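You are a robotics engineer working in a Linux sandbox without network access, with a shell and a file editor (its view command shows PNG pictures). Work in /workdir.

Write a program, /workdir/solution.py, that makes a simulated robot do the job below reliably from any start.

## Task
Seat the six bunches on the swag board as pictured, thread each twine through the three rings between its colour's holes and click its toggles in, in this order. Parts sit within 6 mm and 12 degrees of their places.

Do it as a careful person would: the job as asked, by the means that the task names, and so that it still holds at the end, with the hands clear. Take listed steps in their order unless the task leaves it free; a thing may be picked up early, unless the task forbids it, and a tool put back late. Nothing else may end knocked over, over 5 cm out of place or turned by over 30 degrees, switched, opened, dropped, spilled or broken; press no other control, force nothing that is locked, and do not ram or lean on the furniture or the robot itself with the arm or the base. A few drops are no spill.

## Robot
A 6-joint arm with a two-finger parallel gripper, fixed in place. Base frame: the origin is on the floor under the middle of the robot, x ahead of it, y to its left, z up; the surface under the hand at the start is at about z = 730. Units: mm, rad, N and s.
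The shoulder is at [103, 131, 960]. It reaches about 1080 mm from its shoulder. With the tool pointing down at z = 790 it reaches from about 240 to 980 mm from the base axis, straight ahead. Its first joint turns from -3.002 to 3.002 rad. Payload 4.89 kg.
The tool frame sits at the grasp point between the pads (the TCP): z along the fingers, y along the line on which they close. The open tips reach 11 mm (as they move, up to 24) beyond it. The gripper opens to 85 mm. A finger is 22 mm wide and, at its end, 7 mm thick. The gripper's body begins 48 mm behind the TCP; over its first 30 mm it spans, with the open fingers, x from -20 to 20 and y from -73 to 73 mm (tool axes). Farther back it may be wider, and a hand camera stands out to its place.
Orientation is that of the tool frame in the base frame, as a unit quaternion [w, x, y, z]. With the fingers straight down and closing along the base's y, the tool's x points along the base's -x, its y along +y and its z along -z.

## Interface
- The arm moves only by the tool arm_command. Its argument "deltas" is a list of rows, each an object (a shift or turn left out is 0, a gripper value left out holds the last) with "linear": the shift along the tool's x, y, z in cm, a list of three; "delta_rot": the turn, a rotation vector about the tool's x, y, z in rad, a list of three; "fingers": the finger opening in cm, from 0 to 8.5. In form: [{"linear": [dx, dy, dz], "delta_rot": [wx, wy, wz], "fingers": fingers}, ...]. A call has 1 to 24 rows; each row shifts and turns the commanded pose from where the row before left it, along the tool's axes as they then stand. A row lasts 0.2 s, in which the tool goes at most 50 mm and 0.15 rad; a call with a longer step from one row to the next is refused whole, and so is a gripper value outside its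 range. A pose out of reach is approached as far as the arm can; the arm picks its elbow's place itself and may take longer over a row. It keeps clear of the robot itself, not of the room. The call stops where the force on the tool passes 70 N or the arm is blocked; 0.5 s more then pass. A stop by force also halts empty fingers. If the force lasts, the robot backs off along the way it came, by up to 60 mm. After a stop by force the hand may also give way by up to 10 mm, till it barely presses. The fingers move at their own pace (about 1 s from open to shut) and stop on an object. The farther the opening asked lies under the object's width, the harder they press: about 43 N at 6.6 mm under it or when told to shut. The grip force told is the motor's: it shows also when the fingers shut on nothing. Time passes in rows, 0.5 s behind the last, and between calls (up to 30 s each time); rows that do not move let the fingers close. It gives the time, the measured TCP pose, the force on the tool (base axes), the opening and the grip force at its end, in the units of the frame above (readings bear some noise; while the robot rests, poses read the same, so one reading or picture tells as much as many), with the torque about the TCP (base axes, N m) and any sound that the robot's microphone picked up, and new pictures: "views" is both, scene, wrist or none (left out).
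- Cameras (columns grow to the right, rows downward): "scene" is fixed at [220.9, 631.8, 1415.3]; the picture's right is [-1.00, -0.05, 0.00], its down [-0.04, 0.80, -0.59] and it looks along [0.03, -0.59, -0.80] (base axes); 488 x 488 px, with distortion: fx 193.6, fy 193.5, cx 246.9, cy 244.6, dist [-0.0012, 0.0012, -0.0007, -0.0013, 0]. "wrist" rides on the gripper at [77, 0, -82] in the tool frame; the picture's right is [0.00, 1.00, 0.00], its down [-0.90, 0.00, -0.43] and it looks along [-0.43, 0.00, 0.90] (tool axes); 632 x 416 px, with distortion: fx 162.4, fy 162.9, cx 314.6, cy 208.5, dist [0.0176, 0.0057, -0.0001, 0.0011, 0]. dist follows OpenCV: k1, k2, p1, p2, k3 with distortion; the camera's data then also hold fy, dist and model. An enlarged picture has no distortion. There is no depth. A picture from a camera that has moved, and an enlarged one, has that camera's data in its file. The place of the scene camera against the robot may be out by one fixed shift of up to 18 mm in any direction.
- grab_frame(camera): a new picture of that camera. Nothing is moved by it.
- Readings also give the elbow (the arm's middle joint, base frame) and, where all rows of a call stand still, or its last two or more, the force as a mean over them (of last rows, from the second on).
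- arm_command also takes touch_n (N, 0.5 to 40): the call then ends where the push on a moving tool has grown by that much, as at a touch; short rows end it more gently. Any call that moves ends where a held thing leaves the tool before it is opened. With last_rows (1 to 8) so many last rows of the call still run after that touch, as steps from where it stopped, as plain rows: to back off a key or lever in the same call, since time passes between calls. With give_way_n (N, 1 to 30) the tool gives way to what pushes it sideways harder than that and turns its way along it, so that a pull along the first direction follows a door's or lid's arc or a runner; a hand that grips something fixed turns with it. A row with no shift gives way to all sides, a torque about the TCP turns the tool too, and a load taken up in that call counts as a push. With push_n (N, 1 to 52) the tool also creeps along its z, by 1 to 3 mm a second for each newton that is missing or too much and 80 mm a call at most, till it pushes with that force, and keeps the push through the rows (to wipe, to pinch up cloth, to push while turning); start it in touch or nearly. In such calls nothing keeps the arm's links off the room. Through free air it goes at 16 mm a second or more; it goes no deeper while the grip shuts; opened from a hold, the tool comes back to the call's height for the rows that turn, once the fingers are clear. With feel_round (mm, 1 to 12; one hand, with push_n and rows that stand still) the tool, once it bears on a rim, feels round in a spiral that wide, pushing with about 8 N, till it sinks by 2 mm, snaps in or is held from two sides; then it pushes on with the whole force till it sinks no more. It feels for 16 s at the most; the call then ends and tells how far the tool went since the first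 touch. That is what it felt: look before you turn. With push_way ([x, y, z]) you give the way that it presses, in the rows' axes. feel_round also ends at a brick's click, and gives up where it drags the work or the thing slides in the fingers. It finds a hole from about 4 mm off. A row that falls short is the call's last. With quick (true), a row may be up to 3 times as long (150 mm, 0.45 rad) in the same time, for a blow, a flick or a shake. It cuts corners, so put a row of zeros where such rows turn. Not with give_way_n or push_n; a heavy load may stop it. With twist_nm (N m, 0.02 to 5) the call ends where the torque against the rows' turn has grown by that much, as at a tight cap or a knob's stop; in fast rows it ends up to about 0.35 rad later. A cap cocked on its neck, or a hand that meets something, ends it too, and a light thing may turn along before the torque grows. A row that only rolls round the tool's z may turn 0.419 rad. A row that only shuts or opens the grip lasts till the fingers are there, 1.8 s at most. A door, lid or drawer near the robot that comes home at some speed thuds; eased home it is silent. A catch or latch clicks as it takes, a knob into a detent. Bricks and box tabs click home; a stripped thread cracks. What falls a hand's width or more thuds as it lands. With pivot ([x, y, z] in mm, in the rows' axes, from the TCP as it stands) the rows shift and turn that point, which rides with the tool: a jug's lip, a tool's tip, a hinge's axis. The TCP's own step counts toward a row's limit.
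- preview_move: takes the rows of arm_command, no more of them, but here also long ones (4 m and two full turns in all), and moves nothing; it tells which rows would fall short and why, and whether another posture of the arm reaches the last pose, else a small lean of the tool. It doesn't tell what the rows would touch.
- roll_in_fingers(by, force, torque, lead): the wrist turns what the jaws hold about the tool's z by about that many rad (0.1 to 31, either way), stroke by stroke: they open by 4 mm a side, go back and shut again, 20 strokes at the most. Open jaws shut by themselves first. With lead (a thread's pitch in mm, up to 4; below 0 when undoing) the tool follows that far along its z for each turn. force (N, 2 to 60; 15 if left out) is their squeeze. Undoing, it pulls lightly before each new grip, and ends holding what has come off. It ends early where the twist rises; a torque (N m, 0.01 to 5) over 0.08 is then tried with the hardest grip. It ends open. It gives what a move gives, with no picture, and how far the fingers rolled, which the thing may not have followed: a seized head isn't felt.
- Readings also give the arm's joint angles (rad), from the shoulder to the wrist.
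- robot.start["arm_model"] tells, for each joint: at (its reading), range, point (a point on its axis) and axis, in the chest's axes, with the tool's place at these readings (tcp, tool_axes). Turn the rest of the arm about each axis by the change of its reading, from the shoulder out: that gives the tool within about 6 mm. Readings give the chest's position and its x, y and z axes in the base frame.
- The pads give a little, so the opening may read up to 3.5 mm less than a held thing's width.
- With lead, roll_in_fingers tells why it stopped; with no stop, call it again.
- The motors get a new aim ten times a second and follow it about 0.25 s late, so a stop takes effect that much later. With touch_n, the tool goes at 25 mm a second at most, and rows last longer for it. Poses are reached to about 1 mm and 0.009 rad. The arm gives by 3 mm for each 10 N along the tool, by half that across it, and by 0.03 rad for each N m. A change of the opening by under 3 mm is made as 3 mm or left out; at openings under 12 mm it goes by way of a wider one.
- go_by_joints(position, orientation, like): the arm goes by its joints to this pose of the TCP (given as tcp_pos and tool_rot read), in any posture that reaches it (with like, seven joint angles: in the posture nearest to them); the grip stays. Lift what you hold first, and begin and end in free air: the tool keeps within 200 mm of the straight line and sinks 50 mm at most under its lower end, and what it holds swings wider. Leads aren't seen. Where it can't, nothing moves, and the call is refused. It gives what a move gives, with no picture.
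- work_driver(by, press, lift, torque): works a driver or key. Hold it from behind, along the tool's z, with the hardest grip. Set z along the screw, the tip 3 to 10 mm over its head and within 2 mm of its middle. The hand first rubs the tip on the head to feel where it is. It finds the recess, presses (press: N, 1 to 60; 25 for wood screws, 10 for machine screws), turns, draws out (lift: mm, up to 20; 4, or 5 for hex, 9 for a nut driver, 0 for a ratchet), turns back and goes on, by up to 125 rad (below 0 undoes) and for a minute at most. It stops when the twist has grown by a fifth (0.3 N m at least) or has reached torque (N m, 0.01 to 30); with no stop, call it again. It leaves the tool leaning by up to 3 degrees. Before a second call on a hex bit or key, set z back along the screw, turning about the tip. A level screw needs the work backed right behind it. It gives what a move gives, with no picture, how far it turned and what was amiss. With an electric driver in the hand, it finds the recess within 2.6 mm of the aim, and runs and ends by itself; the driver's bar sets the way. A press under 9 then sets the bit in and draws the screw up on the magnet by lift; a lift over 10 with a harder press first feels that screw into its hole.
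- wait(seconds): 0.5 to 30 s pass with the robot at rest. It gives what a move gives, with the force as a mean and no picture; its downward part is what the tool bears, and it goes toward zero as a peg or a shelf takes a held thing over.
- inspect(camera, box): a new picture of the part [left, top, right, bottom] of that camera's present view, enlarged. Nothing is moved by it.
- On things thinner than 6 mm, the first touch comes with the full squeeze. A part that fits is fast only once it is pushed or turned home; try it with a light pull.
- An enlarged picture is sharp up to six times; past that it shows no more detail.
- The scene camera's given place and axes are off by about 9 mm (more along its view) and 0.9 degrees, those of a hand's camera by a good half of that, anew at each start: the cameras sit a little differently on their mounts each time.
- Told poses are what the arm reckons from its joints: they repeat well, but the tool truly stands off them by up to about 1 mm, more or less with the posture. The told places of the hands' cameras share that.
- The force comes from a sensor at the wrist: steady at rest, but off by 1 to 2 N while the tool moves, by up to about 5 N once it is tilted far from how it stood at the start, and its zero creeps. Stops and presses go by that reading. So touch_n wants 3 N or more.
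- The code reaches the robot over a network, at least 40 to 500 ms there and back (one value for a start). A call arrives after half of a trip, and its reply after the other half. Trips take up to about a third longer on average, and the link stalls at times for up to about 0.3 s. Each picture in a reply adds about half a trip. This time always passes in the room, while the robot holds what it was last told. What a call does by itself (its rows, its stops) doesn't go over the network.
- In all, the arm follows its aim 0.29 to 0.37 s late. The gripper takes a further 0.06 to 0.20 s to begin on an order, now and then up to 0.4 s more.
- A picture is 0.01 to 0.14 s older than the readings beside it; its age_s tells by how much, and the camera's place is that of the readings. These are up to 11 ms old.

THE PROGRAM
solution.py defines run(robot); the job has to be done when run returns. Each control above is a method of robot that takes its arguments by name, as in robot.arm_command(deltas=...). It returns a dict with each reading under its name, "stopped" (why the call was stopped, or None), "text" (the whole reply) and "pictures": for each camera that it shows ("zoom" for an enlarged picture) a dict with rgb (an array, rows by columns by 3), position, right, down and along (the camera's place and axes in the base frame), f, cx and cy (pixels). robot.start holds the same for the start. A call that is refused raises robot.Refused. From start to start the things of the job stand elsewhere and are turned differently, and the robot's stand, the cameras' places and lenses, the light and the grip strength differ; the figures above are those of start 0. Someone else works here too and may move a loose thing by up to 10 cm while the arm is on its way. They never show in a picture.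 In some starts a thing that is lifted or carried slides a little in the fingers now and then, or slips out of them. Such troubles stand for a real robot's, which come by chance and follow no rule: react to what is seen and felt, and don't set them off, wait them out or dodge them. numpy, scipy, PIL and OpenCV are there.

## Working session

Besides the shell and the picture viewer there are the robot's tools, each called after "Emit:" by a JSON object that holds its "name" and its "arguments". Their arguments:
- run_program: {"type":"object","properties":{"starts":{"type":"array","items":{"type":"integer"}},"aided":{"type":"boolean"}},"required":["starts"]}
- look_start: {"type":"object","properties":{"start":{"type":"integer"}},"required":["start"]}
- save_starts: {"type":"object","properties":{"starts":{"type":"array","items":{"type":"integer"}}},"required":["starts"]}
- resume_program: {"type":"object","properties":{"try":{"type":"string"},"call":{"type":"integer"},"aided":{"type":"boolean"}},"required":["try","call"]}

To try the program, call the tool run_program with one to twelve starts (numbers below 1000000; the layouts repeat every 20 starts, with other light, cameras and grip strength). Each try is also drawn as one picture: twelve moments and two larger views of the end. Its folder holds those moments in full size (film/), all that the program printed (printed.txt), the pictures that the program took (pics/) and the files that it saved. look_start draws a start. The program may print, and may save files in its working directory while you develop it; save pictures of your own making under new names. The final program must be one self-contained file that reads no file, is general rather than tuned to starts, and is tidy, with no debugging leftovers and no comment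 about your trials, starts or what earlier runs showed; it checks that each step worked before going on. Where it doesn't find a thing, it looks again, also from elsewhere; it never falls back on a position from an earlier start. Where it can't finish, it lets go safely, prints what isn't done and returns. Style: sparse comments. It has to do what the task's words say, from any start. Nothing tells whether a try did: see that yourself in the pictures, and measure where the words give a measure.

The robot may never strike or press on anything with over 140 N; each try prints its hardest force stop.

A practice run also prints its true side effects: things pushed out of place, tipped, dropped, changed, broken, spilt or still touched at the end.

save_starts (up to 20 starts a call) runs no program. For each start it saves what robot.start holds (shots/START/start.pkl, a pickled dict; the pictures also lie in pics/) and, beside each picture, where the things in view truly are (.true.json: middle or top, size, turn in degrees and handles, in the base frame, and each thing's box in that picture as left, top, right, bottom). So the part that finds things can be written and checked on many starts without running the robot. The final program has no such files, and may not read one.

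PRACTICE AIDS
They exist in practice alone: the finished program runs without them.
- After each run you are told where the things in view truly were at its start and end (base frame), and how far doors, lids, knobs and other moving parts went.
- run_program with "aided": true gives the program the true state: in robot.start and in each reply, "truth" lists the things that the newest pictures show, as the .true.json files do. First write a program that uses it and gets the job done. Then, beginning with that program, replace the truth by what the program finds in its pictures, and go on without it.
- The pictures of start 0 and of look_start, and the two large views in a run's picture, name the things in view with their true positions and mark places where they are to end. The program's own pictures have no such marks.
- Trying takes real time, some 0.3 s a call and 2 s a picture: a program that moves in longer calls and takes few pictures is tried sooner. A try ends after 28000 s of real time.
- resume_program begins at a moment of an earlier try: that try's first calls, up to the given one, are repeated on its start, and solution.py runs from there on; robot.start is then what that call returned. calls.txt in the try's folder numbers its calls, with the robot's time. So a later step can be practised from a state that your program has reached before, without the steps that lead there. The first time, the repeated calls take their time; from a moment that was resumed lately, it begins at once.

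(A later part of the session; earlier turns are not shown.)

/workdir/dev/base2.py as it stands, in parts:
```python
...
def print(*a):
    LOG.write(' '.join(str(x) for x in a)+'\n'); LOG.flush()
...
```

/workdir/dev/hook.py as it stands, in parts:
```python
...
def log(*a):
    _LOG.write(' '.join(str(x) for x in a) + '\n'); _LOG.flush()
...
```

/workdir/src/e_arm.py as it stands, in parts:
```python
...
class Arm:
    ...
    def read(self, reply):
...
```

```bash
cd /workdir && dev/sm 067; dev/lg 067_start251 | dev/f | sed -n '/thread/,$p' | head -120
```

```text
067_start240: DONE | seats 6 feed 7 draw 6 fetch 0 tow 0 roll 0 line 0 ins 4 press 0 snap 4 miss 0 drop 2 lost 0 short 0 cannot 6 cpu 87
067_start242: DONE | seats 7 feed 9 draw 6 fetch 21 tow 12 roll 4 line 8 ins 4 press 1 snap 4 miss 1 drop 5 lost 0 short 2 cannot 11 cpu 232
067_start245: DONE | seats 6 feed 7 draw 6 fetch 5 tow 3 roll 3 line 0 ins 4 press 0 snap 4 miss 0 drop 3 lost 0 short 2 cannot 4 cpu 122
067_start247: DONE | seats 7 feed 8 draw 6 fetch 0 tow 0 roll 0 line 0 ins 5 press 0 snap 4 miss 0 drop 6 lost 0 short 0 cannot 4 cpu 96
067_start249: DONE | seats 6 feed 6 draw 6 fetch 8 tow 2 roll 0 line 3 ins 5 press 0 snap 4 miss 0 drop 3 lost 0 short 0 cannot 0 cpu 132
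067_start251: FAILED ['thread the red twine', 'thread the blue twine', 'click in the outer red toggle', 'click in the inner red toggle', 'click in the inner blue toggle', 'click in the outer blue toggle'] | seats 8 feed 2 draw 28 fetch 50 tow 82 roll 0 line 0 ins 0 press 0 snap 0 miss 0 drop 3 lost 0 short 0 cannot 2 cpu 1004
067_start252: DONE | seats 10 feed 6 draw 6 fetch 5 tow 2 roll 4 line 1 ins 4 press 0 snap 4 miss 0 drop 5 lost 1 short 0 cannot 2 cpu 148
067_start254: DONE | seats 7 feed 8 draw 7 fetch 0 tow 2 roll 1 line 1 ins 4 press 0 snap 4 miss 0 drop 4 lost 0 short 0 cannot 4 cpu 114
067_start255: DONE | seats 10 feed 6 draw 6 fetch 0 tow 0 roll 0 line 0 ins 5 press 2 snap 4 miss 0 drop 6 lost 1 short 2 cannot 0 cpu 100
067_start256: DONE | seats 6 feed 6 draw 6 fetch 0 tow 0 roll 0 line 0 ins 5 press 0 snap 4 miss 0 drop 3 lost 0 short 0 cannot 4 cpu 96
>> #191 thread red
<< #195 mt = [-386.9 -134.2 6.5] r0 p0.0 y-89.7 s0.97 | red e [0.8 0.4 1.4] 0 90
<< #199 mt = [-343.1 -134.1 6.5] r0 p0.0 y-90.2 s0.98 | red e [0.8 0.5 1.4] 0 90
>> #200 seat teal
<< #204 measure_bunch = [-275.2 128.4 17.4] r0 p-0.5 y90.1 s0.81 | willow err [0.5 0.9 0.8] 0 0
>> #204 feed 1 [-343.1 -134.1 6.5] r0 p0.0 y-90.2 s0.98 Pose([-343.1 -123.6 2.8],[269.8 0. 0. ]) [-275.2 128.4 17.4] r0 p-0.5 y90.1 s0.81
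<< #209 take = Hold([ 9.9 -0. -3.8],-0)
DROP at [-350.7 -55.4 26.8] [-68.1 -0.1 -0.2] work/g/thread/g/feed
<< #221 mt = [-348.2 -71.5 8.2] r-23 p-8.2 y-47.1 s0.97 | red e [ 0.7 -0. 0.5] 57 81
>> #221 fetch 1 [-348.2 -71.5 8.2] r-23 p-8.2 y-47.1 s0.97 -321.19
<< #222 best_grip = [Pose([-346.7 -73.2 3.9],[-47.1 3.8 0. ]), body, 20.00]
<< #226 take = Hold([-1.7 -0. -4.3],12)
>> #227 lay 1 Hold([-1.7 -0. -4.3],12) -321.19
<< #241 mt = [-356.1 59.9 6.5] r0 p0.0 y37.0 s0.98 | red e [ 1.6 -1.2 -0.6] 117 96
>> #242 seat teal
<< #246 measure_bunch = [-275.4 128.5 17.3] r0 p-0.4 y90.2 s0.80 | willow err [0.4 1. 0.6] 0 0
>> #246 feed 1 [-356.1 59.9 6.5] r0 p0.0 y37.0 s0.98 Pose([-364.5 53.6 2.8],[37. 0. 0.]) [-275.4 128.5 17.3] r0 p-0.4 y90.2 s0.80
<< #250 take = Hold([10.7 0. -3.4],-0)
<< #260 mt = [-287.9 118.9 9.3] r25 p10.6 y49.8 s0.99 | red e [ 1.1 -0.8 1. ] 131 102
>> #260 draw 1 [-287.9 118.9 9.3] r25 p10.6 y49.8 s0.99 [-275.4 128.5 17.3] r0 p-0.4 y90.2 s0.80
>> #260 tow 1 [-287.9 118.9 9.3] r25 p10.6 y49.8 s0.99 31.53
>> #260 tow 1 [-287.9 118.9 9.3] r25 p10.6 y49.8 s0.99 20
>> #260 nudge 1 [-287.9 118.9 9.3] r25 p10.6 y49.8 s0.99
#263 move [-298. 112.9 12.4] [450. 0. 0.] err [0.1 0.7 1.4] F [-0.8 -0.7 2.3] o 0.0 STOP row 10: touch 498.8
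<< #270 mt = [-288.1 118.9 8.3] r24 p10.5 y49.0 s1.00 | red e [ 0.9 -0.8 0. ] 131 101
>> #270 draw 1 [-288.1 118.9 8.3] r24 p10.5 y49.0 s1.00 [-275.4 128.5 17.3] r0 p-0.4 y90.2 s0.80
>> #270 tow 1 [-288.1 118.9 8.3] r24 p10.5 y49.0 s1.00 31.30
>> #270 tow 1 [-288.1 118.9 8.3] r24 p10.5 y49.0 s1.00 20
>> #270 nudge 1 [-288.1 118.9 8.3] r24 p10.5 y49.0 s1.00
#273 move [-302.3 113. 11.4] [360. 0. 0.] err [0.4 0.1 3.1] F [-1.5 -1.3 1.8] o 0.0 STOP row 10: touch 535.7
<< #280 mt = [-288.1 119. 8.5] r22 p10.8 y49.1 s0.99 | red e [ 0.9 -0.7 0.3] 131 101
>> #280 draw 1 [-288.1 119. 8.5] r22 p10.8 y49.1 s0.99 [-275.4 128.5 17.3] r0 p-0.4 y90.2 s0.80
>> #280 nudge 1 [-288.1 119. 8.5] r22 p10.8 y49.1 s0.99
#283 move [-302.3 113.1 11.6] [360. 0. 0.] err [-0.2 -0.3 2.8] F [-1.3 -0.8 2.7] o 0.0 STOP row 10: touch 567.5
<< #290 mt = [-288.2 119. 8.4] r22 p9.7 y48.9 s0.98 | red e [ 0.8 -0.7 0. ] 131 101
>> #290 draw 1 [-288.2 119. 8.4] r22 p9.7 y48.9 s0.98 [-275.4 128.5 17.3] r0 p-0.4 y90.2 s0.80
>> #290 nudge 1 [-288.2 119. 8.4] r22 p9.7 y48.9 s0.98
<< #300 mt = [-285.7 117.5 10.2] r-22 p12.2 y53.9 s0.98 | red e [ 1.6 -0.6 2.1] 142 102
>> #300 draw 1 [-285.7 117.5 10.2] r-22 p12.2 y53.9 s0.98 [-275.4 128.5 17.3] r0 p-0.4 y90.2 s0.80
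>> #300 tow 1 [-285.7 117.5 10.2] r-22 p12.2 y53.9 s0.98 33.75
>> #300 tow 1 [-285.7 117.5 10.2] r-22 p12.2 y53.9 s0.98 20
>> #300 nudge 1 [-285.7 117.5 10.2] r-22 p12.2 y53.9 s0.98
<< #310 mt = [-288.4 120.7 8.6] r-1 p14.6 y43.2 s0.99 | red e [ 0.9 -0.8 0.7] 112 103
>> #310 draw 1 [-288.4 120.7 8.6] r-1 p14.6 y43.2 s0.99 [-275.4 128.5 17.3] r0 p-0.4 y90.2 s0.80
>> #310 tow 1 [-288.4 120.7 8.6] r-1 p14.6 y43.2 s0.99 31.04
>> #310 tow 1 [-288.4 120.7 8.6] r-1 p14.6 y43.2 s0.99 20
>> #310 nudge 1 [-288.4 120.7 8.6] r-1 p14.6 y43.2 s0.99
#313 move [-299. 115.4 11.2] [450. 0. 0.] err [-0. 0.2 1.2] F [-1.3 -0.6 1.7] o 0.0 STOP row 10: touch 663.3
<< #320 mt = [-288.4 120.6 8.4] r-3 p14.2 y43.1 s0.99 | red e [ 0.9 -0.9 0.4] 112 103
>> #320 draw 1 [-288.4 120.6 8.4] r-3 p14.2 y43.1 s0.99 [-275.4 128.5 17.3] r0 p-0.4 y90.2 s0.80
>> #320 tow 1 [-288.4 120.6 8.4] r-3 p14.2 y43.1 s0.99 30.98
>> #320 tow 1 [-288.4 120.6 8.4] r-3 p14.2 y43.1 s0.99 20
>> #320 nudge 1 [-288.4 120.6 8.4] r-3 p14.2 y43.1 s0.99
#323 move [-299.1 115.3 11. ] [450. 0. 0.] err [ 0.4 -0.1 1.3] F [-1.1 -1.1 2.4] o 0.0 STOP row 10: touch 700.7
<< #330 mt = [-288.1 121. 8.8] r-2 p13.8 y43.0 s0.99 | red e [ 1.3 -0.5 0.8] 112 103
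>> #330 draw 1 [-288.1 121. 8.8] r-2 p13.8 y43.0 s0.99 [-275.4 128.5 17.3] r0 p-0.4 y90.2 s0.80
>> #330 nudge 1 [-288.1 121. 8.8] r-2 p13.8 y43.0 s0.99
#333 move [-298.2 123.7 11.5] [450. 0. 0.] err [0. 0.1 1.1] F [-1.8 -1.5 1.2] o 0.0 STOP row 10: touch 732.2
<< #340 mt = [-288.3 120.6 8.9] r-2 p13.7 y43.6 s0.99 | red e [ 0.9 -0.9 0.8] 113 103
>> #340 draw 1 [-288.3 120.6 8.9] r-2 p13.7 y43.6 s0.99 [-275.4 128.5 17.3] r0 p-0.4 y90.2 s0.80
>> #340 nudge 1 [-288.3 120.6 8.9] r-2 p13.7 y43.6 s0.99
<< #350 mt = [-287.6 120.4 9.2] r0 p13.9 y43.4 s0.99 | red e [ 1. -0.4 1.2] 112 103
>> #350 draw 1 [-287.6 120.4 9.2] r0 p13.9 y43.4 s0.99 [-275.4 128.5 17.3] r0 p-0.4 y90.2 s0.80
>> #350 tow 1 [-287.6 120.4 9.2] r0 p13.9 y43.4 s0.99 31.81
>> #350 tow 1 [-287.6 120.4 9.2] r0 p13.9 y43.4 s0.99 20
>> #350 nudge 1 [-287.6 120.4 9.2] r0 p13.9 y43.4 s0.99
#353 move [-297.8 123. 11.9] [450. 0. 0.] err [-0.5 -0.1 0.8] F [-2.1 -0.3 2.3] o 0.0 STOP row 10: touch 793.1
<< #360 mt = [-287.7 120.2 8.7] r-1 p13.7 y44.4 s0.99 | red e [ 0.8 -0.5 0.7] 113 103
>> #360 draw 1 [-287.7 120.2 8.7] r-1 p13.7 y44.4 s0.99 [-275.4 128.5 17.3] r0 p-0.4 y90.2 s0.80
>> #360 tow 1 [-287.7 120.2 8.7] r-1 p13.7 y44.4 s0.99 31.68
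>> #360 tow 1 [-287.7 120.2 8.7] r-1 p13.7 y44.4 s0.99 20
>> #360 nudge 1 [-287.7 120.2 8.7] r-1 p13.7 y44.4 s0.99
#363 move [-302.3 119.3 11.5] [360. 0. 0.] err [-0.1 -0.3 2.1] F [-1. -0.7 2.7] o 0.0 STOP row 10: touch 828.6
<< #370 mt = [-287.9 120.1 8.7] r-1 p14.0 y44.1 s0.99 | red e [ 0.7 -0.6 0.7] 113 103
>> #370 draw 1 [-287.9 120.1 8.7] r-1 p14.0 y44.1 s0.99 [-275.4 128.5 17.3] r0 p-0.4 y90.2 s0.80
>> #370 nudge 1 [-287.9 120.1 8.7] r-1 p14.0 y44.1 s0.99
<< #380 mt = [-286.8 120.5 9.1] r-4 p14.0 y43.3 s0.99 | red e [ 1.1 -1. 1.1] 111 103
>> #380 draw 1 [-286.8 120.5 9.1] r-4 p14.0 y43.3 s0.99 [-275.4 128.5 17.3] r0 p-0.4 y90.2 s0.80
>> #380 nudge 1 [-286.8 120.5 9.1] r-4 p14.0 y43.3 s0.99
<< #390 mt = [-285.6 120.2 8.8] r-1 p15.0 y49.1 s0.99 | red e [ 1.2 -0.3 0.9] 116 104
>> #390 draw 1 [-285.6 120.2 8.8] r-1 p15.0 y49.1 s0.99 [-275.4 128.5 17.3] r0 p-0.4 y90.2 s0.80
>> #390 tow 1 [-285.6 120.2 8.8] r-1 p15.0 y49.1 s0.99 33.81
>> #390 tow 1 [-285.6 120.2 8.8] r-1 p15.0 y49.1 s0.99 20
>> #390 nudge 1 [-285.6 120.2 8.8] r-1 p15.0 y49.1 s0.99
<< #400 mt = [-285.4 119.9 8.9] r-1 p15.7 y49.9 s0.98 | red e [ 0.7 -1.3 1. ] 116 105
>> #400 draw 1 [-285.4 119.9 8.9] r-1 p15.7 y49.9 s0.98 [-275.4 128.5 17.3] r0 p-0.4 y90.2 s0.80
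>> #400 tow 1 [-285.4 119.9 8.9] r-1 p15.7 y49.9 s0.98 34.00
>> #400 tow 1 [-285.4 119.9 8.9] r-1 p15.7 y49.9 s0.98 20
>> #400 nudge 1 [-285.4 119.9 8.9] r-1 p15.7 y49.9 s0.98
<< #410 mt = [-283.7 120.3 9.3] r9 p14.7 y52.9 s0.98 | red e [ 0.8 -0.8 0.3] 125 105
>> #410 draw 1 [-283.7 120.3 9.3] r9 p14.7 y52.9 s0.98 [-275.4 128.5 17.3] r0 p-0.4 y90.2 s0.80
>> #410 nudge 1 [-283.7 120.3 9.3] r9 p14.7 y52.9 s0.98
#413 move [-296.9 118.1 11.8] [360. 0. 0.] err [-0.8 0.1 2.6] F [-1.8 -1.3 2.3] o 0.0 STOP row 10: touch 984.6
<< #420 mt = [-284.5 120.8 9.2] r-1 p17.3 y49.9 s0.96 | red e [ 0.8 -1.1 1.4] 114 106
>> #420 draw 1 [-284.5 120.8 9.2] r-1 p17.3 y49.9 s0.96 [-275.4 128.5 17.3] r0 p-0.4 y90.2 s0.80
>> #420 nudge 1 [-284.5 120.8 9.2] r-1 p17.3 y49.9 s0.96
<< #430 mt = [-283.7 121.5 9.6] r-1 p18.5 y50.6 s0.95 | red e [ 1.6 -0.4 0.9] 114 107
>> #430 draw 1 [-283.7 121.5 9.6] r-1 p18.5 y50.6 s0.95 [-275.4 128.5 17.3] r0 p-0.4 y90.2 s0.80
>> #430 tow 1 [-283.7 121.5 9.6] r-1 p18.5 y50.6 s0.95 35.70
>> #430 tow 1 [-283.7 121.5 9.6] r-1 p18.5 y50.6 s0.95 20
>> #430 nudge 1 [-283.7 121.5 9.6] r-1 p18.5 y50.6 s0.95
<< #440 mt = [-291.1 118.1 8.2] r-0 p10.2 y42.6 s0.98 | red e [ 1.1 -0.6 0.9] 118 99
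>> #440 draw 1 [-291.1 118.1 8.2] r-0 p10.2 y42.6 s0.98 [-275.4 128.5 17.3] r0 p-0.4 y90.2 s0.80
>> #440 tow 1 [-291.1 118.1 8.2] r-0 p10.2 y42.6 s0.98 28.29
>> #440 tow 1 [-291.1 118.1 8.2] r-0 p10.2 y42.6 s0.98 20
>> #440 nudge 1 [-291.1 118.1 8.2] r-0 p10.2 y42.6 s0.98
#443 move [-301.9 112.7 11.3] [450. 0. 0.] err [-0.1 -0.3 0.7] F [-1.1 -1.6 1.8] o 0.0 STOP row 10: touch 1080.5
<< #450 mt = [-291.1 118. 7.9] r-1 p9.8 y42.6 s0.98 | red e [ 1.1 -0.7 0.6] 118 98
>> #450 draw 1 [-291.1 118. 7.9] r-1 p9.8 y42.6 s0.98 [-275.4 128.5 17.3] r0 p-0.4 y90.2 s0.80
>> #450 tow 1 [-291.1 118. 7.9] r-1 p9.8 y42.6 s0.98 28.29
>> #450 tow 1 [-291.1 118. 7.9] r-1 p9.8 y42.6 s0.98 20
>> #450 nudge 1 [-291.1 118. 7.9] r-1 p9.8 y42.6 s0.98
#453 move [-301.9 112.7 11.1] [450. 0. 0.] err [-0.3 -0.4 0.9] F [-1.1 -1.3 2.2] o 0.0 STOP row 10: touch 1117.6
<< #460 mt = [-291.1 118.1 8. ] r0 p9.6 y42.5 s0.98 | red e [ 1.1 -0.6 0.7] 118 98
>> #460 draw 1 [-291.1 118.1 8. ] r0 p9.6 y42.5 s0.98 [-275.4 128.5 17.3] r0 p-0.4 y90.2 s0.80
>> #460 nudge 1 [-291.1 118.1 8. ] r0 p9.6 y42.5 s0.98
#463 move [-305.9 117.2 11.2] [360. 0. 0.] err [0. 0.1 1.5] F [-2.1 -1.1 2. ] o 0.0 STOP row 10: touch 1147.8
<< #470 mt = [-290.8 118.1 6.5] r0 p0.0 y41.0 s0.99 | red e [ 1.5 -0.6 -0.6] 119 98
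>> #470 draw 1 [-290.8 118.1 6.5] r0 p0.0 y41.0 s0.99 [-275.4 128.5 17.3] r0 p-0.4 y90.2 s0.80
>> #470 nudge 1 [-290.8 118.1 6.5] r0 p0.0 y41.0 s0.99
```

```bash
cd /workdir && grep -n -B22 -A8 'passes\|70 N\|STOP.*force on the tool [^c]' runs/067_start252/log.txt | cut -c1-190 | head -60; echo; grep -n -B8 -A22 '^#781 move' runs/066_start227/log.txt | cut -c1-170
```

```text
842-#683 move [345.6 181.   50. ] [ 90. -39.  -0.] err [-0.7 -0.3 -0.1] F [-1.3 -1.   2.3] o 21.6  1105.0
843-#684 move [460.   97.8  66. ] [90.  0.  0.] err [-0.  -0.3 -1.5] F [-0.1  0.2  0.5] o 25.5  1107.8
844-#685 look v196 work/g/plug/g/lift_in_hole/look_at
845-#686 move [230.   97.8  66. ] [90.  0.  0.] err [-0.5 -0.9 -0.4] F [ 0.4 -1.1  0.6] o 25.5  1110.3
846-#687 look v197 work/g/plug/g/lift_in_hole/look_at
847-<< #687 lift_in_hole = 0.20
848->> #687 plug 2
849-#688 move [130.6 148.8  75.3] [133.   0.   0.] err [ 0.4 -0.2  0.5] F [ 0.5 -0.6  0.2] o 25.5  1112.9
850-#689 look v198 work/g/plug/find_toggle/g/measure_toggle/look_at
851-#690 move [60.3 83.1 75.3] [133.   0.   0.] err [-0.6 -0.3  0.1] F [0.3 0.  0.9] o 25.5  1114.8
852-#691 look v199 work/g/plug/find_toggle/g/measure_toggle/look_at
853-<< #691 measure_toggle = [ 56.  158.3  22.5] r0 p0.0 y133.1 s0.97 | blue toggle err [-0.2 -1.8  1.1] -137 90
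854-#693 move [ 53.5 161.1  56.2] [133.  52.   0.] err [ 0.3 -0.   0.7] F [0.7 0.4 0. ] o 20.5  1119.0
855-#694 look v200 work/g/plug/take_toggle/_take2/g/take
856-#695 move [ 53.5 161.1  26.2] [133.  52.   0.] err [ 0.1 -0.4  0.4] F [0.1 0.4 0. ] o 20.5  1121.5
857-#696 fingers 0 14.7 34.8 F [0.2 0.4 0. ]
858-<< #696 take = Hold([-5.3  0.  -0.2],52)
859-#697 move [ 53.5 160.9  48.3] [133.  52.   0.] err [ 0.1  0.2 -0.3] F [-0.   0.6 -0.1] o 14.7  1124.5
860->> #697 insert 2 Hold([-5.3  0.  -0.2],52)
861-#699 move [ 24.  158.   41.6] [180. -38.   0.] err [-1.1  0.1  0.4] F [ 0.8 -0.6  0.6] o 14.7  1129.5
862-#700 move [ 23.4 158.1  11.8] [180. -38.  -0.] err [ 0.5  0.3 25.3] F [ 0.6 -0.7  0.7] o 14.7 STOP stopped in row 5: the force on the tool changed by as much as was aske 1131.3
863-   SOUND ['heard: snap']
864:#702 move [ 27.7 158.8   6.1] [178. -39.  -0.] err [-1.2 -0.2 16.7] F [ 1.7 -1.3  1.2] o 12.8 STOP stopped in row 8: the force on the tool passed its limit at 70 N (the  1151.6
865-<< #702 insert = True
866-#703 fingers 22 22.0 0.0 F [ 1.1 -0.8  0.4]
867-#705 move [  4.2 159.2  50. ] [178. -39.  -0.] err [ 0.3 -0.3 -0.1] F [ 0.6 -0.5 -0.3] o 22.0  1154.5
868-#706 move [143.   97.8  66. ] [90.  0.  0.] err [ 0.4  0.3 -1.1] F [-0.1 -0.4  0.8] o 26.0  1158.9
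869-#707 look v201 work/g/plug/g/lift_in_hole/look_at
870-#708 move [-87.   97.8  66. ] [90.  0.  0.] err [-0.7 -0.3 -0.4] F [ 0.6 -0.2  0.5] o 26.0  1161.4
871-#709 look v202 work/g/plug/g/lift_in_hole/look_at
872-<< #709 lift_in_hole = 0.20

855-CANNOT Pose([-368.9  178.1   62.9],[140.  -37.8   0. ])
856-FORCED insert fail 0 True
857-#769 move [-342.2  160.4   41.3] [ 40. -38.   0.] err [0.6 0.1 0.3] F [-0.1 -0.2 -1.9] o 14.8  1275.8
858->> #769 lay 0 Hold([-5.1 -0.  -0.6],52) -321.00
859-#776 move [-354.5   16.4   19.6] [-82.  52.   0.] err [-0.  -0.1  0.2] F [ 2.8  2.1 -1.5] o 14.8  1286.4
860-#777 move [-354.5   16.4   10.6] [-82.  52.   0.] err [0.4 0.6 0.4] F [ 2.8  2.3 -1.8] o 14.8  1288.1
861-#778 fingers 19.3 19.6 0.1 F [ 2.9  2.3 -1.9]
862-#780 move [-360.4   59.7   44.4] [-82.  52.   0.] err [ 0.1 -0.3 -0. ] F [ 2.7  2.3 -2.7] o 19.6  1292.3
863:#781 move [  0.   0. 160.] [90.  0.  0.] err [-360.4   59.5 -115.7] F [ 2.5  2.7 -2.4] o 29.6 STOP None 1294.3
864-CANNOT Pose([-360.4   59.5   66. ],[-81.9   0.    0. ])
865-CANNOT Pose([-335.4   59.5   66. ],[-81.9   0.    0. ])
866-CANNOT Pose([-342.7   77.2   66. ],[-81.9   0.    0. ])
867-CANNOT Pose([-360.4   84.5   66. ],[-81.9   0.    0. ])
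868-CANNOT Pose([-378.1   77.2   66. ],[-81.9   0.    0. ])
869-CANNOT Pose([-385.4   59.5   66. ],[-81.9   0.    0. ])
870-#789 move [-378.1   41.8   66. ] [-82.   0.   0.] err [ 0.2  0.1 -0. ] F [ 0.5  0.5 -1. ] o 29.6  1300.0
871-#790 move [-189.    0.  116.] [90.  0.  0.] err [-0.4 -0.4  0.2] F [-0.4  0.1 -0.7] o 29.6  1305.9
872-#791 move [  0.   0. 160.] [90.  0.  0.] err [-0.2  0.  -0.1] F [ 0.5  0.5 -0.4] o 29.6  1308.2
873-#792 move [ -0.  81. 160.] [90.  0.  0.] err [-0.2 -0.1  0.1] F [ 0.4 -0.1 -0.7] o 29.6  1310.0
874-#793 look v191 work/g/plug/measure_board_again/measure_board
875-#794 move [-345.   81.   70.] [90.  0.  0.] err [-0.1  0.2 -0.1] F [ 0.1  0.2 -1. ] o 29.6  1313.6
876-#795 look v192 work/g/plug/measure_board_again/measure_board
877-#796 move [ -9.4 156.6  93.4] [  9. -26.   0.] err [0.2 0.2 0.9] F [-1.1 -1.2 -1.9] o 29.6  1318.2
878-#797 look v193 work/g/plug/measure_board_again/measure_board
879-#798 move [-0.  51.2 57. ] [90.  0.  0.] err [-0.3 -0.1  0.1] F [ 0.5  0.8 -0.5] o 29.6  1322.8
880-#799 look v194 work/g/plug/measure_board_again/measure_board
881-#800 move [  9.4 156.6  93.4] [171. -26.   0.] err [ 0.8 -0.7  0. ] F [ 1.8  0.9 -0.7] o 29.6  1327.4
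882-#801 look v195 work/g/plug/measure_board_again/measure_board
883-#802 move [345.  81.  70.] [90.  0.  0.] err [-0.4  0.2 -0.3] F [-0.4  0.1 -0.7] o 29.6  1332.0
884-#803 look v196 work/g/plug/measure_board_again/measure_board
885-#804 move [-410.1   71.2   66. ] [-82.   0.   0.] err [ 0.1  0.8 -0.6] F [ 0.4  0.1 -0.5] o 25.7  1338.2
```

```bash
cd /workdir && grep -n -A22 '>> #246 feed' runs/067_start251/log.txt | cut -c1-200; python3 - <<'EOF'
import cv2,re
L=open('/workdir/runs/067_start251/log.txt').read()
v=re.findall(r'#(\d+) look v(\d+)',L)
sel=[n for c,n in v if 255<int(c)<262]+[n for c,n in v if 1020<int(c)<1032][:2]
print(sel)
ims=[cv2.imread(f'/workdir/runs/067_start251/v{n}.jpg') for n in sel[:4]]
import numpy as np
ims=[cv2.resize(i,(632,416)) for i in ims]
while len(ims)<4: ims.append(ims[-1]*0)
cv2.imwrite('/workdir/pics/a.png',np.vstack([np.hstack(ims[:2]),np.hstack(ims[2:])]))
EOF
```

```text
312:>> #246 feed 1 [-356.1   59.9    6.5] r0 p0.0 y37.0 s0.98 Pose([-364.5   53.6    2.8],[37.  0.  0.]) [-275.4  128.5   17.3] r0 p-0.4 y90.2 s0.80
313-#247 move [-364.5   53.6   48. ] [37.  0.  0.] err [0.4 0.3 0.3] F [-1.3 -1.1  1.5] o 20.9  448.9
314-#248 look v075 work/g/thread/g/feed/take_toggle/_take2/g/take
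315-#249 move [-364.5   53.6    2.8] [37.  0.  0.] err [-0.3 -0.1  0.3] F [-0.5 -1.1  1.2] o 20.9  452.7
316-#250 fingers 0 14.8 27.1 F [-0.8 -1.1  1.4]
317-<< #250 take = Hold([10.7  0.  -3.4],-0)
318-#251 move [-364.6   53.5   49. ] [37. -0. -0.] err [ 0.  -0.  -0.5] F [-0.9 -1.   0.6] o 14.8  456.7
319-#252 move [-322.3  129.2   17.5] [-5. -0.  0.] err [0.4 0.2 0.9] F [-1.6 -0.9  1.5] o 14.8  459.6
320-#253 move [-291.3  129.2   17.5] [-5. -0.  0.] err [-0.3 -1.   0.1] F [-1.1 -1.4  1.3] o 14.8  462.3
321-#254 fingers 19.3 19.8 0.1 F [-1.3 -1.3  1.4]
322-#256 move [-291.4  128.7   50. ] [-5. -0. -0.] err [-0.4 -0.3 -0.3] F [-0.8 -1.1  0.2] o 19.8  466.1
323-#257 move [-342.8   84.6   73.9] [-5.  0.  0.] err [ 0.2 -0.3 -0.5] F [-1.1 -0.6  1.3] o 26.2  468.0
324-#258 look v076 work/g/thread/find_toggle/g/measure_toggle/look_at
325-#259 move [-340.5  167.6   73.9] [-5.  0.  0.] err [ 0.4  0.2 -0.1] F [-0.6 -1.2  1. ] o 26.2  470.6
326-#260 look v077 work/g/thread/find_toggle/g/measure_toggle/look_at
327-<< #260 measure_toggle = [-287.9  118.9    9.3] r25 p10.6 y49.8 s0.99 | red toggle err [ 1.1 -0.8  1. ] 131 102
328->> #260 draw 1 [-287.9  118.9    9.3] r25 p10.6 y49.8 s0.99 [-275.4  128.5   17.3] r0 p-0.4 y90.2 s0.80
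329-<< #260 best_grip = None
330-<< #260 best_grip = None
331->> #260 tow 1 [-287.9  118.9    9.3] r25 p10.6 y49.8 s0.99 31.53
332-<< #260 best_grip = None
333-<< #260 tow = False
334->> #260 tow 1 [-287.9  118.9    9.3] r25 p10.6 y49.8 s0.99 20
['076', '077']
```

View /workdir/pics/a.png

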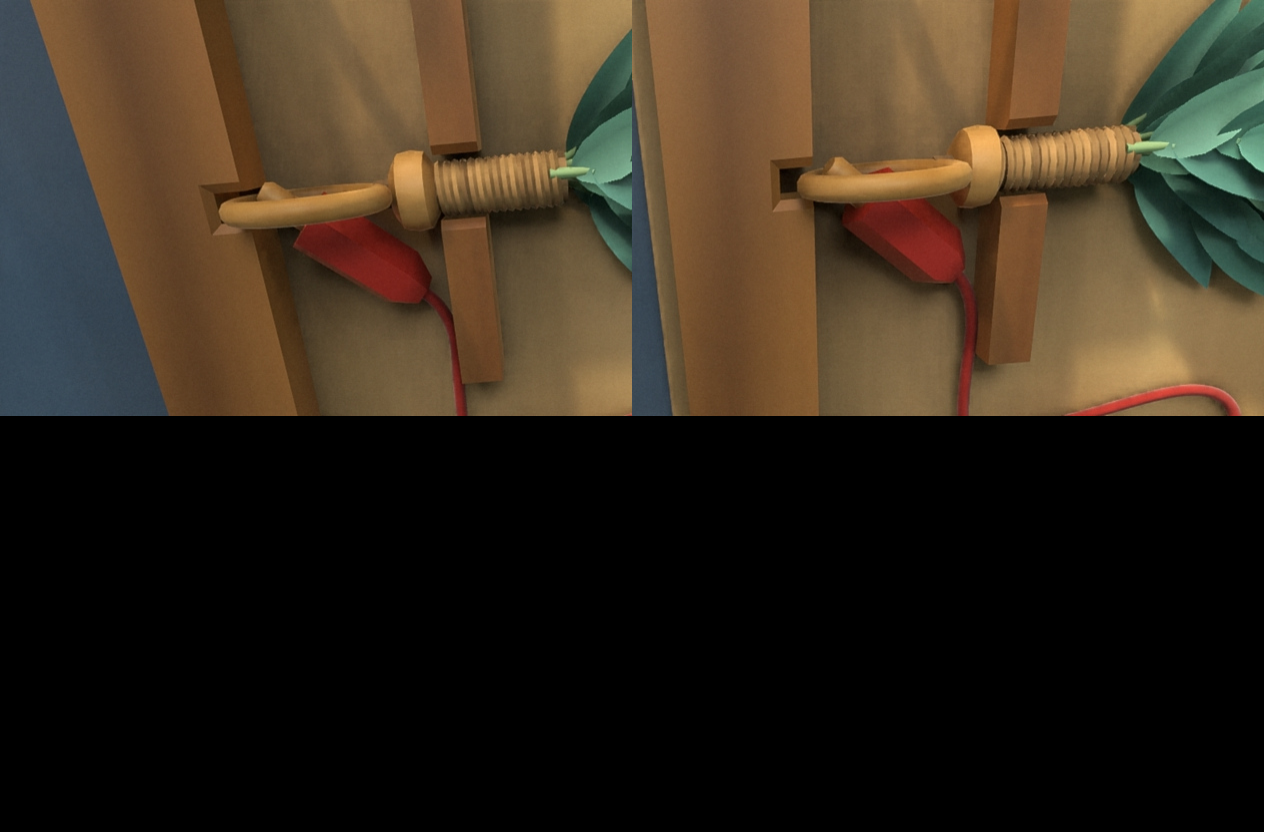

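```bash
cd /workdir && dev/lg 067_start251 | dev/f | sed -n '/thread/,$p' | grep -E ' mt =' | cut -c1-75 | awk 'NR>20' | head -70; ls runs/067_start251/v*.jpg | tail -3
```

```text
<< #420 mt = [-284.5 120.8 9.2] r-1 p17.3 y49.9 s0.96 | red e [ 0.8 -1.1 1.
<< #430 mt = [-283.7 121.5 9.6] r-1 p18.5 y50.6 s0.95 | red e [ 1.6 -0.4 0.
<< #440 mt = [-291.1 118.1 8.2] r-0 p10.2 y42.6 s0.98 | red e [ 1.1 -0.6 0.
<< #450 mt = [-291.1 118. 7.9] r-1 p9.8 y42.6 s0.98 | red e [ 1.1 -0.7 0.6]
<< #460 mt = [-291.1 118.1 8. ] r0 p9.6 y42.5 s0.98 | red e [ 1.1 -0.6 0.7]
<< #470 mt = [-290.8 118.1 6.5] r0 p0.0 y41.0 s0.99 | red e [ 1.5 -0.6 -0.6
<< #480 mt = [-291.2 117.9 6.5] r0 p0.0 y38.0 s0.98 | red e [ 1.3 -1. -0.6]
<< #490 mt = [-291.4 117.7 6.5] r0 p0.0 y35.0 s0.98 | red e [ 1.3 -1.4 -0.6
<< #500 mt = [-290.9 117.5 6.5] r0 p0.0 y37.7 s0.97 | red e [ 0.9 -0.7 -0.6
<< #510 mt = [-291. 117.3 6.5] r0 p0.0 y36.5 s0.98 | red e [ 0.9 -1. -0.6] 
<< #520 mt = [-291.2 117.5 6.5] r0 p0.0 y35.2 s0.97 | red e [ 0.7 -0.9 -0.6
<< #530 mt = [-294.2 120.5 6.5] r0 p0.0 y38.1 s0.99 | red e [ 0.4 -0.5 -1.6
<< #540 mt = [-296.8 123.3 6.5] r0 p0.0 y40.2 s0.95 | red e [ 0.5 -0.5 1.4]
<< #550 mt = [-297. 122.8 6.5] r0 p0.0 y40.6 s0.92 | red e [ 0.3 -0.9 1.4] 
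<< #560 mt = [-297. 122.8 6.5] r0 p0.0 y40.6 s0.95 | red e [ 0.3 -0.9 1.4] 
<< #570 mt = [-297.1 122.9 6.5] r0 p0.0 y41.0 s0.94 | red e [ 0.2 -0.8 1.4]
<< #580 mt = [-297.3 122.9 6.5] r0 p0.0 y40.9 s0.95 | red e [-0. -0.8 1.4] 
<< #590 mt = [-297.1 122.8 6.5] r0 p0.0 y40.9 s0.95 | red e [ 0.2 -0.8 1.4]
<< #600 mt = [-297.1 122.9 6.5] r0 p0.0 y40.8 s0.95 | red e [ 0.2 -0.8 1.4]
<< #610 mt = [-297.1 122.9 6.5] r0 p0.0 y40.8 s0.96 | red e [ 0.2 -0.8 1.4]
<< #620 mt = [-296.9 123. 6.5] r0 p0.0 y39.2 s0.94 | red e [ 0.5 -0.8 1.4] 
<< #630 mt = [-296.8 122.8 6.5] r0 p0.0 y41.3 s0.95 | red e [ 0.4 -0.8 1.4]
<< #640 mt = [-297.1 122.7 6.5] r0 p0.0 y39.5 s0.93 | red e [ 1. -0.3 1.4] 
<< #650 mt = [-296.9 123. 6.5] r0 p0.0 y40.0 s0.95 | red e [ 1.1 -0.1 1.4] 
<< #660 mt = [-297.1 122.7 6.5] r0 p0.0 y38.4 s0.94 | red e [ 1. -0.4 1.4] 
<< #670 mt = [-297.1 122.8 6.5] r0 p0.0 y40.5 s0.96 | red e [ 0.9 -0.2 1.4]
<< #680 mt = [-297.6 122.4 6.5] r0 p0.0 y40.5 s0.95 | red e [ 0.4 -0.6 1.4]
<< #690 mt = [-297. 122.6 6.5] r0 p0.0 y38.9 s0.95 | red e [ 1.1 -0.5 1.4] 
<< #700 mt = [-297.5 122.5 6.5] r0 p0.0 y39.1 s0.96 | red e [ 0.6 -0.6 1.4]
<< #710 mt = [-297.4 122.5 6.5] r0 p0.0 y39.4 s0.96 | red e [ 0.7 -0.5 1.4]
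<< #720 mt = [-297.4 122.6 6.5] r0 p0.0 y39.8 s0.93 | red e [ 0.6 -0.5 1.4]
<< #730 mt = [-297.3 122.8 6.5] r0 p0.0 y40.0 s0.95 | red e [ 0.7 -0.3 1.4]
<< #740 mt = [-297.5 122.6 6.5] r0 p0.0 y40.3 s0.95 | red e [ 0.6 -0.4 1.4]
<< #750 mt = [-297.7 122.4 6.5] r0 p0.0 y40.6 s0.93 | red e [ 0.3 -0.6 1.4]
<< #760 mt = [-297.6 122.5 6.5] r0 p0.0 y40.4 s0.95 | red e [ 0.5 -0.6 1.4]
<< #770 mt = [-297.6 122.6 6.5] r0 p0.0 y40.4 s0.96 | red e [ 0.4 -0.4 1.4]
<< #780 mt = [-297. 122.9 6.5] r0 p0.0 y38.7 s0.93 | red e [ 1.1 -0.2 1.4] 
<< #790 mt = [-297. 122.9 6.5] r0 p0.0 y41.1 s0.93 | red e [ 1. -0.1 1.4] -
<< #800 mt = [-297.7 122.5 6.5] r0 p0.0 y40.8 s0.94 | red e [ 0.3 -0.5 1.4]
<< #810 mt = [-297.1 122.9 6.5] r0 p0.0 y39.4 s0.93 | red e [ 0.9 -0.2 1.4]
<< #820 mt = [-297.4 122.6 6.5] r0 p0.0 y39.8 s0.95 | red e [ 0.6 -0.4 1.4]
<< #830 mt = [-296.8 121.9 6.5] r0 p0.0 y42.7 s0.95 | red e [ 1.1 -1. 1.4] 
<< #840 mt = [-297. 121.8 6.5] r0 p0.0 y42.8 s0.95 | red e [ 0.9 -1. 1.4] -
<< #850 mt = [-297.1 121.8 6.5] r0 p0.0 y42.7 s0.95 | red e [ 0.8 -1.1 1.4]
<< #860 mt = [-297.1 121.8 6.5] r0 p0.0 y43.1 s0.95 | red e [ 0.8 -1.1 1.4]
<< #870 mt = [-297.1 121.6 6.5] r0 p0.0 y42.8 s0.95 | red e [ 0.8 -1.3 1.4]
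<< #880 mt = [-297. 121.6 6.5] r0 p0.0 y42.9 s0.95 | red e [ 0.9 -1.3 1.4] 
<< #890 mt = [-296.9 121.7 6.5] r0 p0.0 y42.4 s0.96 | red e [ 1. -1.2 1.4] 
<< #900 mt = [-296.9 121.7 6.5] r0 p0.0 y42.8 s0.94 | red e [ 1. -1.2 1.4] 
<< #910 mt = [-296.9 121.7 6.5] r0 p0.0 y42.6 s0.96 | red e [ 1. -1.2 1.4] 
<< #920 mt = [-296.5 122. 6.5] r0 p0.0 y40.9 s0.96 | red e [ 1.5 -0.9 1.4] 
<< #930 mt = [-296.7 122. 6.5] r0 p0.0 y43.0 s0.94 | red e [ 1.2 -0.9 1.4] 
<< #940 mt = [-296.9 121.8 6.5] r0 p0.0 y42.8 s0.95 | red e [ 1. -1.1 1.4] 
<< #950 mt = [-296.6 121.8 6.5] r0 p0.0 y41.0 s0.95 | red e [ 0.7 -0.5 1.4]
<< #960 mt = [-297.2 121.6 6.5] r0 p0.0 y41.8 s0.94 | red e [ 0. -0.6 1.4] 
<< #970 mt = [-296.9 121.3 6.5] r0 p0.0 y41.9 s0.96 | red e [ 0.3 -0.9 1.4]
<< #980 mt = [-296.6 121.7 6.5] r0 p0.0 y40.2 s0.95 | red e [ 0.7 -0.6 1.4]
<< #990 mt = [-297.3 121.1 6.5] r0 p0.0 y40.6 s0.96 | red e [ 0. -1.2 1.4] 
<< #1000 mt = [-297.2 121. 6.5] r0 p0.0 y40.8 s0.93 | red e [ 0.1 -1.2 1.4]
<< #1010 mt = [-297.2 121. 6.5] r0 p0.0 y41.0 s0.94 | red e [ 0.1 -1.2 1.4]
<< #1020 mt = [-297.3 121.1 6.5] r0 p0.0 y40.5 s0.96 | red e [-0. -1.2 1.4]
runs/067_start251/v229.jpg
runs/067_start251/v230.jpg
runs/067_start251/v231.jpg
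```

```bash
cd /workdir && sed -n '/^<< #600 measure_toggle/,/^<< #700 measure_toggle/p' runs/067_start251/log.txt | grep -v -E 'look|best_grip|tow' | cut -c1-150 | head -70; python3 - <<'EOF'
import cv2,re
import numpy as np
ims=[cv2.resize(cv2.imread(f'/workdir/runs/067_start251/v{n}.jpg'),(632,416)) for n in ('228','229')]
cv2.imwrite('/workdir/pics/a.png',np.hstack(ims))
EOF
```

```text
<< #600 measure_toggle = [-297.1  122.9    6.5] r0 p0.0 y40.8 s0.95 | red toggle err [ 0.2 -0.8  1.4] -49 90
>> #600 fetch 1 [-297.1  122.9    6.5] r0 p0.0 y40.8 s0.95 -321.42
>> #600 nudge 1 [-297.1  122.9    6.5] r0 p0.0 y40.8 s0.95
#602 move [-296.2  121.7   40. ] [390.   0.   0.] err [-0.  -0.7  0.3] F [-1.5 -0.8  2. ] o 0.0  1589.3
#603 move [-296.2  121.7   11.1] [390.   0.   0.] err [-0.1 -0.5  0.5] F [-0.5 -1.1  1.8] o 0.0 STOP stopped in row 10: the force on the tool changed 
#604 move [-304.8  116.7   11.1] [390.   0.   0.] err [0.1 0.4 0.6] F [0.  0.7 4.8] o 0.0  1595.3
#605 move [-303.1  117.9   14.4] [30.  0. -0.] err [-0.8  0.2 -0.8] F [-0.9 -1.3  1.3] o 0.0  1597.0
#606 move [-303.5  118.    56. ] [30. -0. -0.] err [ 0.2  0.2 -0. ] F [-0.9 -0.8  1.8] o 0.0  1599.5
#607 move [-309.5   48.8   66. ] [41.  0.  0.] err [-0.  -0.3 -0.1] F [-1.6 -0.7  1.2] o 25.8  1601.4
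#609 move [-371.8  122.2   66. ] [41.  0.  0.] err [ 0.3  0.5 -0.2] F [-1.  -0.8  1.8] o 25.8  1604.0
<< #610 measure_toggle = [-297.1  122.9    6.5] r0 p0.0 y40.8 s0.96 | red toggle err [ 0.2 -0.8  1.4] -49 90
>> #610 fetch 1 [-297.1  122.9    6.5] r0 p0.0 y40.8 s0.96 -321.42
>> #610 nudge 1 [-297.1  122.9    6.5] r0 p0.0 y40.8 s0.96
#612 move [-304.  127.   40.] [480.   0.   0.] err [ 0.3  0.  -0.3] F [-1.6 -1.3  1.8] o 0.0  1625.8
#613 move [-304.   127.    11.1] [480.   0.   0.] err [ 0.1 -0.1  0.6] F [-0.6 -0.9  3.4] o 0.0  1628.9
#614 move [-317.8  119.    11.1] [480.   0.   0.] err [-0.6 -0.4 -0.1] F [-0.5 -1.1  0.8] o 0.0  1632.2
#615 move [-315.4  120.4   14. ] [120.  -0.  -0.] err [0.1 0.1 0.1] F [-1.6 -1.3  1.6] o 0.0  1634.1
#616 move [-315.4  120.4   56. ] [120.  -0.   0.] err [ 0.4  0.2 -0.2] F [-0.9 -0.8  1.5] o 0.0  1636.6
#617 move [-309.6   48.7   66. ] [41.  0.  0.] err [ 0.1  0.  -0.8] F [-1.2 -0.5  1.2] o 25.8  1640.1
#619 move [-372.1  122.    66. ] [41.  0.  0.] err [-0.3 -0.2  0.3] F [-1.1 -1.7  1.9] o 25.8  1642.7
<< #620 measure_toggle = [-296.9  123.     6.5] r0 p0.0 y39.2 s0.94 | red toggle err [ 0.5 -0.8  1.4] -49 90
>> #620 fetch 1 [-296.9  123.     6.5] r0 p0.0 y39.2 s0.94 -321.42
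>> #620 nudge 1 [-296.9  123.     6.5] r0 p0.0 y39.2 s0.94
#622 move [-298.4  125.8   40. ] [390.   0.   0.] err [ 0.3 -0.4  0.1] F [-1.  -1.4  2.2] o 0.0  1660.7
#623 move [-298.4  125.8   11.1] [390.   0.   0.] err [ 0.3 -0.2  0.5] F [-0.5 -0.9  2.7] o 0.0  1663.7
#624 move [-307.1  120.8   11.1] [390.   0.   0.] err [1.  0.4 0.4] F [0.7 0.4 5.2] o 0.0  1666.2
#625 move [-304.9  122.    14.3] [30.  0. -0.] err [-0.7 -0.6 -0.3] F [-1.3 -1.   1.1] o 0.0  1667.9
#626 move [-305.2  121.7   56. ] [30. -0. -0.] err [ 0.1 -0.1 -0.1] F [-1.2 -1.5  0.8] o 0.0  1670.4
#627 move [-311.5   49.2   66. ] [39.  0.  0.] err [-0.3 -0.2  0.1] F [-1.1 -1.1  1.8] o 25.8  1672.3
#629 move [-372.  124.   66.] [39.  0.  0.] err [-0.   0.2 -0.2] F [-0.8 -1.2  1.3] o 25.8  1674.9
<< #630 measure_toggle = [-296.8  122.8    6.5] r0 p0.0 y41.3 s0.95 | red toggle err [ 0.4 -0.8  1.4] -49 90
>> #630 fetch 1 [-296.8  122.8    6.5] r0 p0.0 y41.3 s0.95 -321.42
>> #630 nudge 1 [-296.8  122.8    6.5] r0 p0.0 y41.3 s0.95
#632 move [-303.6  126.9   40. ] [480.   0.   0.] err [-0.1  0.1 -0.4] F [-1.1 -0.9  2.7] o 0.0  1688.7
#633 move [-303.6  126.9   11.1] [480.   0.   0.] err [ 0.  -0.1  0.5] F [-0.6 -1.7  2.2] o 0.0 STOP stopped in row 10: the force on the tool changed 
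#634 move [-317.5  118.9   11.1] [480.   0.   0.] err [-0.3  0.1  0.1] F [-1.1 -1.1  2.4] o 0.0  1695.4
#635 move [-314.8  120.6   14.1] [120.   0.  -0.] err [-0.6  0.2  0. ] F [-1.6 -0.7  1.8] o 0.0  1697.3
#636 move [-315.1  120.6   56. ] [120.   0.  -0.] err [-0.3  0.4  0.8] F [-1.1 -0.9  1.3] o 0.0  1699.8
#637 move [-308.6   48.6   66. ] [41.  0.  0.] err [ 0.1 -0.4  0.5] F [-0.8 -0.8  2. ] o 25.8  1703.3
#639 move [-372.3  121.3   66. ] [41.  0.  0.] err [ 0.1  0.4 -0.2] F [-0.6 -1.6  2. ] o 25.8  1705.9
<< #640 measure_toggle = [-297.1  122.7    6.5] r0 p0.0 y39.5 s0.93 | red toggle err [ 1.  -0.3  1.4] -50 90
>> #640 fetch 1 [-297.1  122.7    6.5] r0 p0.0 y39.5 s0.93 -321.42
>> #640 nudge 1 [-297.1  122.7    6.5] r0 p0.0 y39.5 s0.93
#642 move [-295.3  113.1   40. ] [360.   0.   0.] err [ 0.3 -0.2 -0.2] F [-0.8 -1.2  1.6] o 0.0  1715.9
#643 move [-295.3  113.1   11.1] [360.   0.   0.] err [ 0.  -0.2  0.4] F [-1.5 -1.5  2.3] o 0.0 STOP stopped in row 10: the force on the tool changed 
#644 move [-311.3  113.1   11.1] [360.   0.   0.] err [-0.7 -0.9  0.6] F [-0.8 -1.2  1.4] o 0.0  1722.5
#645 move [-308.4  112.7   14.4] [ 0. -0. -0.] err [-0.   0.1  0.2] F [-1.6 -1.2  1.6] o 0.0  1724.4
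#646 move [-308.4  112.8   56. ] [ 0. -0. -0.] err [-0.1  0.1  0.1] F [-0.9 -0.9  0.9] o 0.0  1726.9
#647 move [-311.2   48.9   66. ] [40.  0.  0.] err [ 0.1 -0.6 -0.1] F [-1.3 -0.8  1.6] o 25.8  1729.4
#649 move [-372.3  123.5   66. ] [40.  0.  0.] err [ 0.2  0.  -0.3] F [-0.3 -1.1  1.2] o 25.8  1731.9
<< #650 measure_toggle = [-296.9  123.     6.5] r0 p0.0 y40.0 s0.95 | red toggle err [ 1.1 -0.1  1.4] -50 90
>> #650 fetch 1 [-296.9  123.     6.5] r0 p0.0 y40.0 s0.95 -321.42
>> #650 nudge 1 [-296.9  123.     6.5] r0 p0.0 y40.0 s0.95
#652 move [-298.4  125.7   40. ] [390.   0.   0.] err [-0.2 -0.3  0.5] F [-0.5 -1.1  1.7] o 0.0  1749.0
#653 move [-298.4  125.7   11.1] [390.   0.   0.] err [-0.1 -0.2  0.5] F [-0.6 -0.6  2.7] o 0.0  1752.1
#654 move [-312.2  117.7   11.1] [390.   0.   0.] err [0.6 0.8 1. ] F [ 0.6 -0.3  4.6] o 0.0  1755.4
#655 move [-309.2  119.7   14.6] [30.  0.  0.] err [-0.1  0.2 -0.4] F [-0.9 -0.8  1.5] o 0.0  1757.3
#656 move [-309.2  119.8   56. ] [30.  0.  0.] err [ 0.2  0.3 -0.7] F [-1.2 -0.9  0.4] o 0.0  1759.8
#657 move [-310.3   49.    66. ] [40.  0.  0.] err [ 0.4 -0.6  0.4] F [-0.6 -0.6  1.1] o 25.8  1761.8
#659 move [-372.4  122.6   66. ] [40.  0.  0.] err [0.1 0.5 0.1] F [ 0.1 -0.5  1.4] o 25.8  1764.3
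<< #660 measure_toggle = [-297.1  122.7    6.5] r0 p0.0 y38.4 s0.94 | red toggle err [ 1.  -0.4  1.4] -50 90
>> #660 fetch 1 [-297.1  122.7    6.5] r0 p0.0 y38.4 s0.94 -321.42
>> #660 nudge 1 [-297.1  122.7    6.5] r0 p0.0 y38.4 s0.94
#662 move [-295.4  113.2   40. ] [360.   0.   0.] err [ 0.3 -0.8 -0. ] F [-1.7 -0.8  1.9] o 0.0  1782.7
#663 move [-295.4  113.2   11.1] [360.   0.   0.] err [ 0.3 -0.5  0.3] F [-0.8 -0.9  2.5] o 0.0 STOP stopped in row 10: the force on the tool changed 
#664 move [-311.4  113.2   11.1] [360.   0.   0.] err [-0.8  0.8  0.7] F [-0.1 -0.3  1.3] o 0.0  1789.3
#665 move [-308.5  113.6   14.4] [-0.  0.  0.] err [-0.3  0.2  0.3] F [-1.1 -0.3  1. ] o 0.0  1791.2
#666 move [-308.7  113.7   56. ] [-0.  0.  0.] err [-0.2  0.  -0. ] F [-1.4 -1.   1.7] o 0.0  1793.8
#667 move [-312.6   49.1   66. ] [38.  0.  0.] err [1.1 0.5 0.5] F [-1.1 -0.5  1.6] o 25.8  1796.2
#669 move [-372.2  124.9   66. ] [38.  0.  0.] err [-0.8  0.7 -0. ] F [-0.8 -0.9  1.6] o 25.8  1798.8
```

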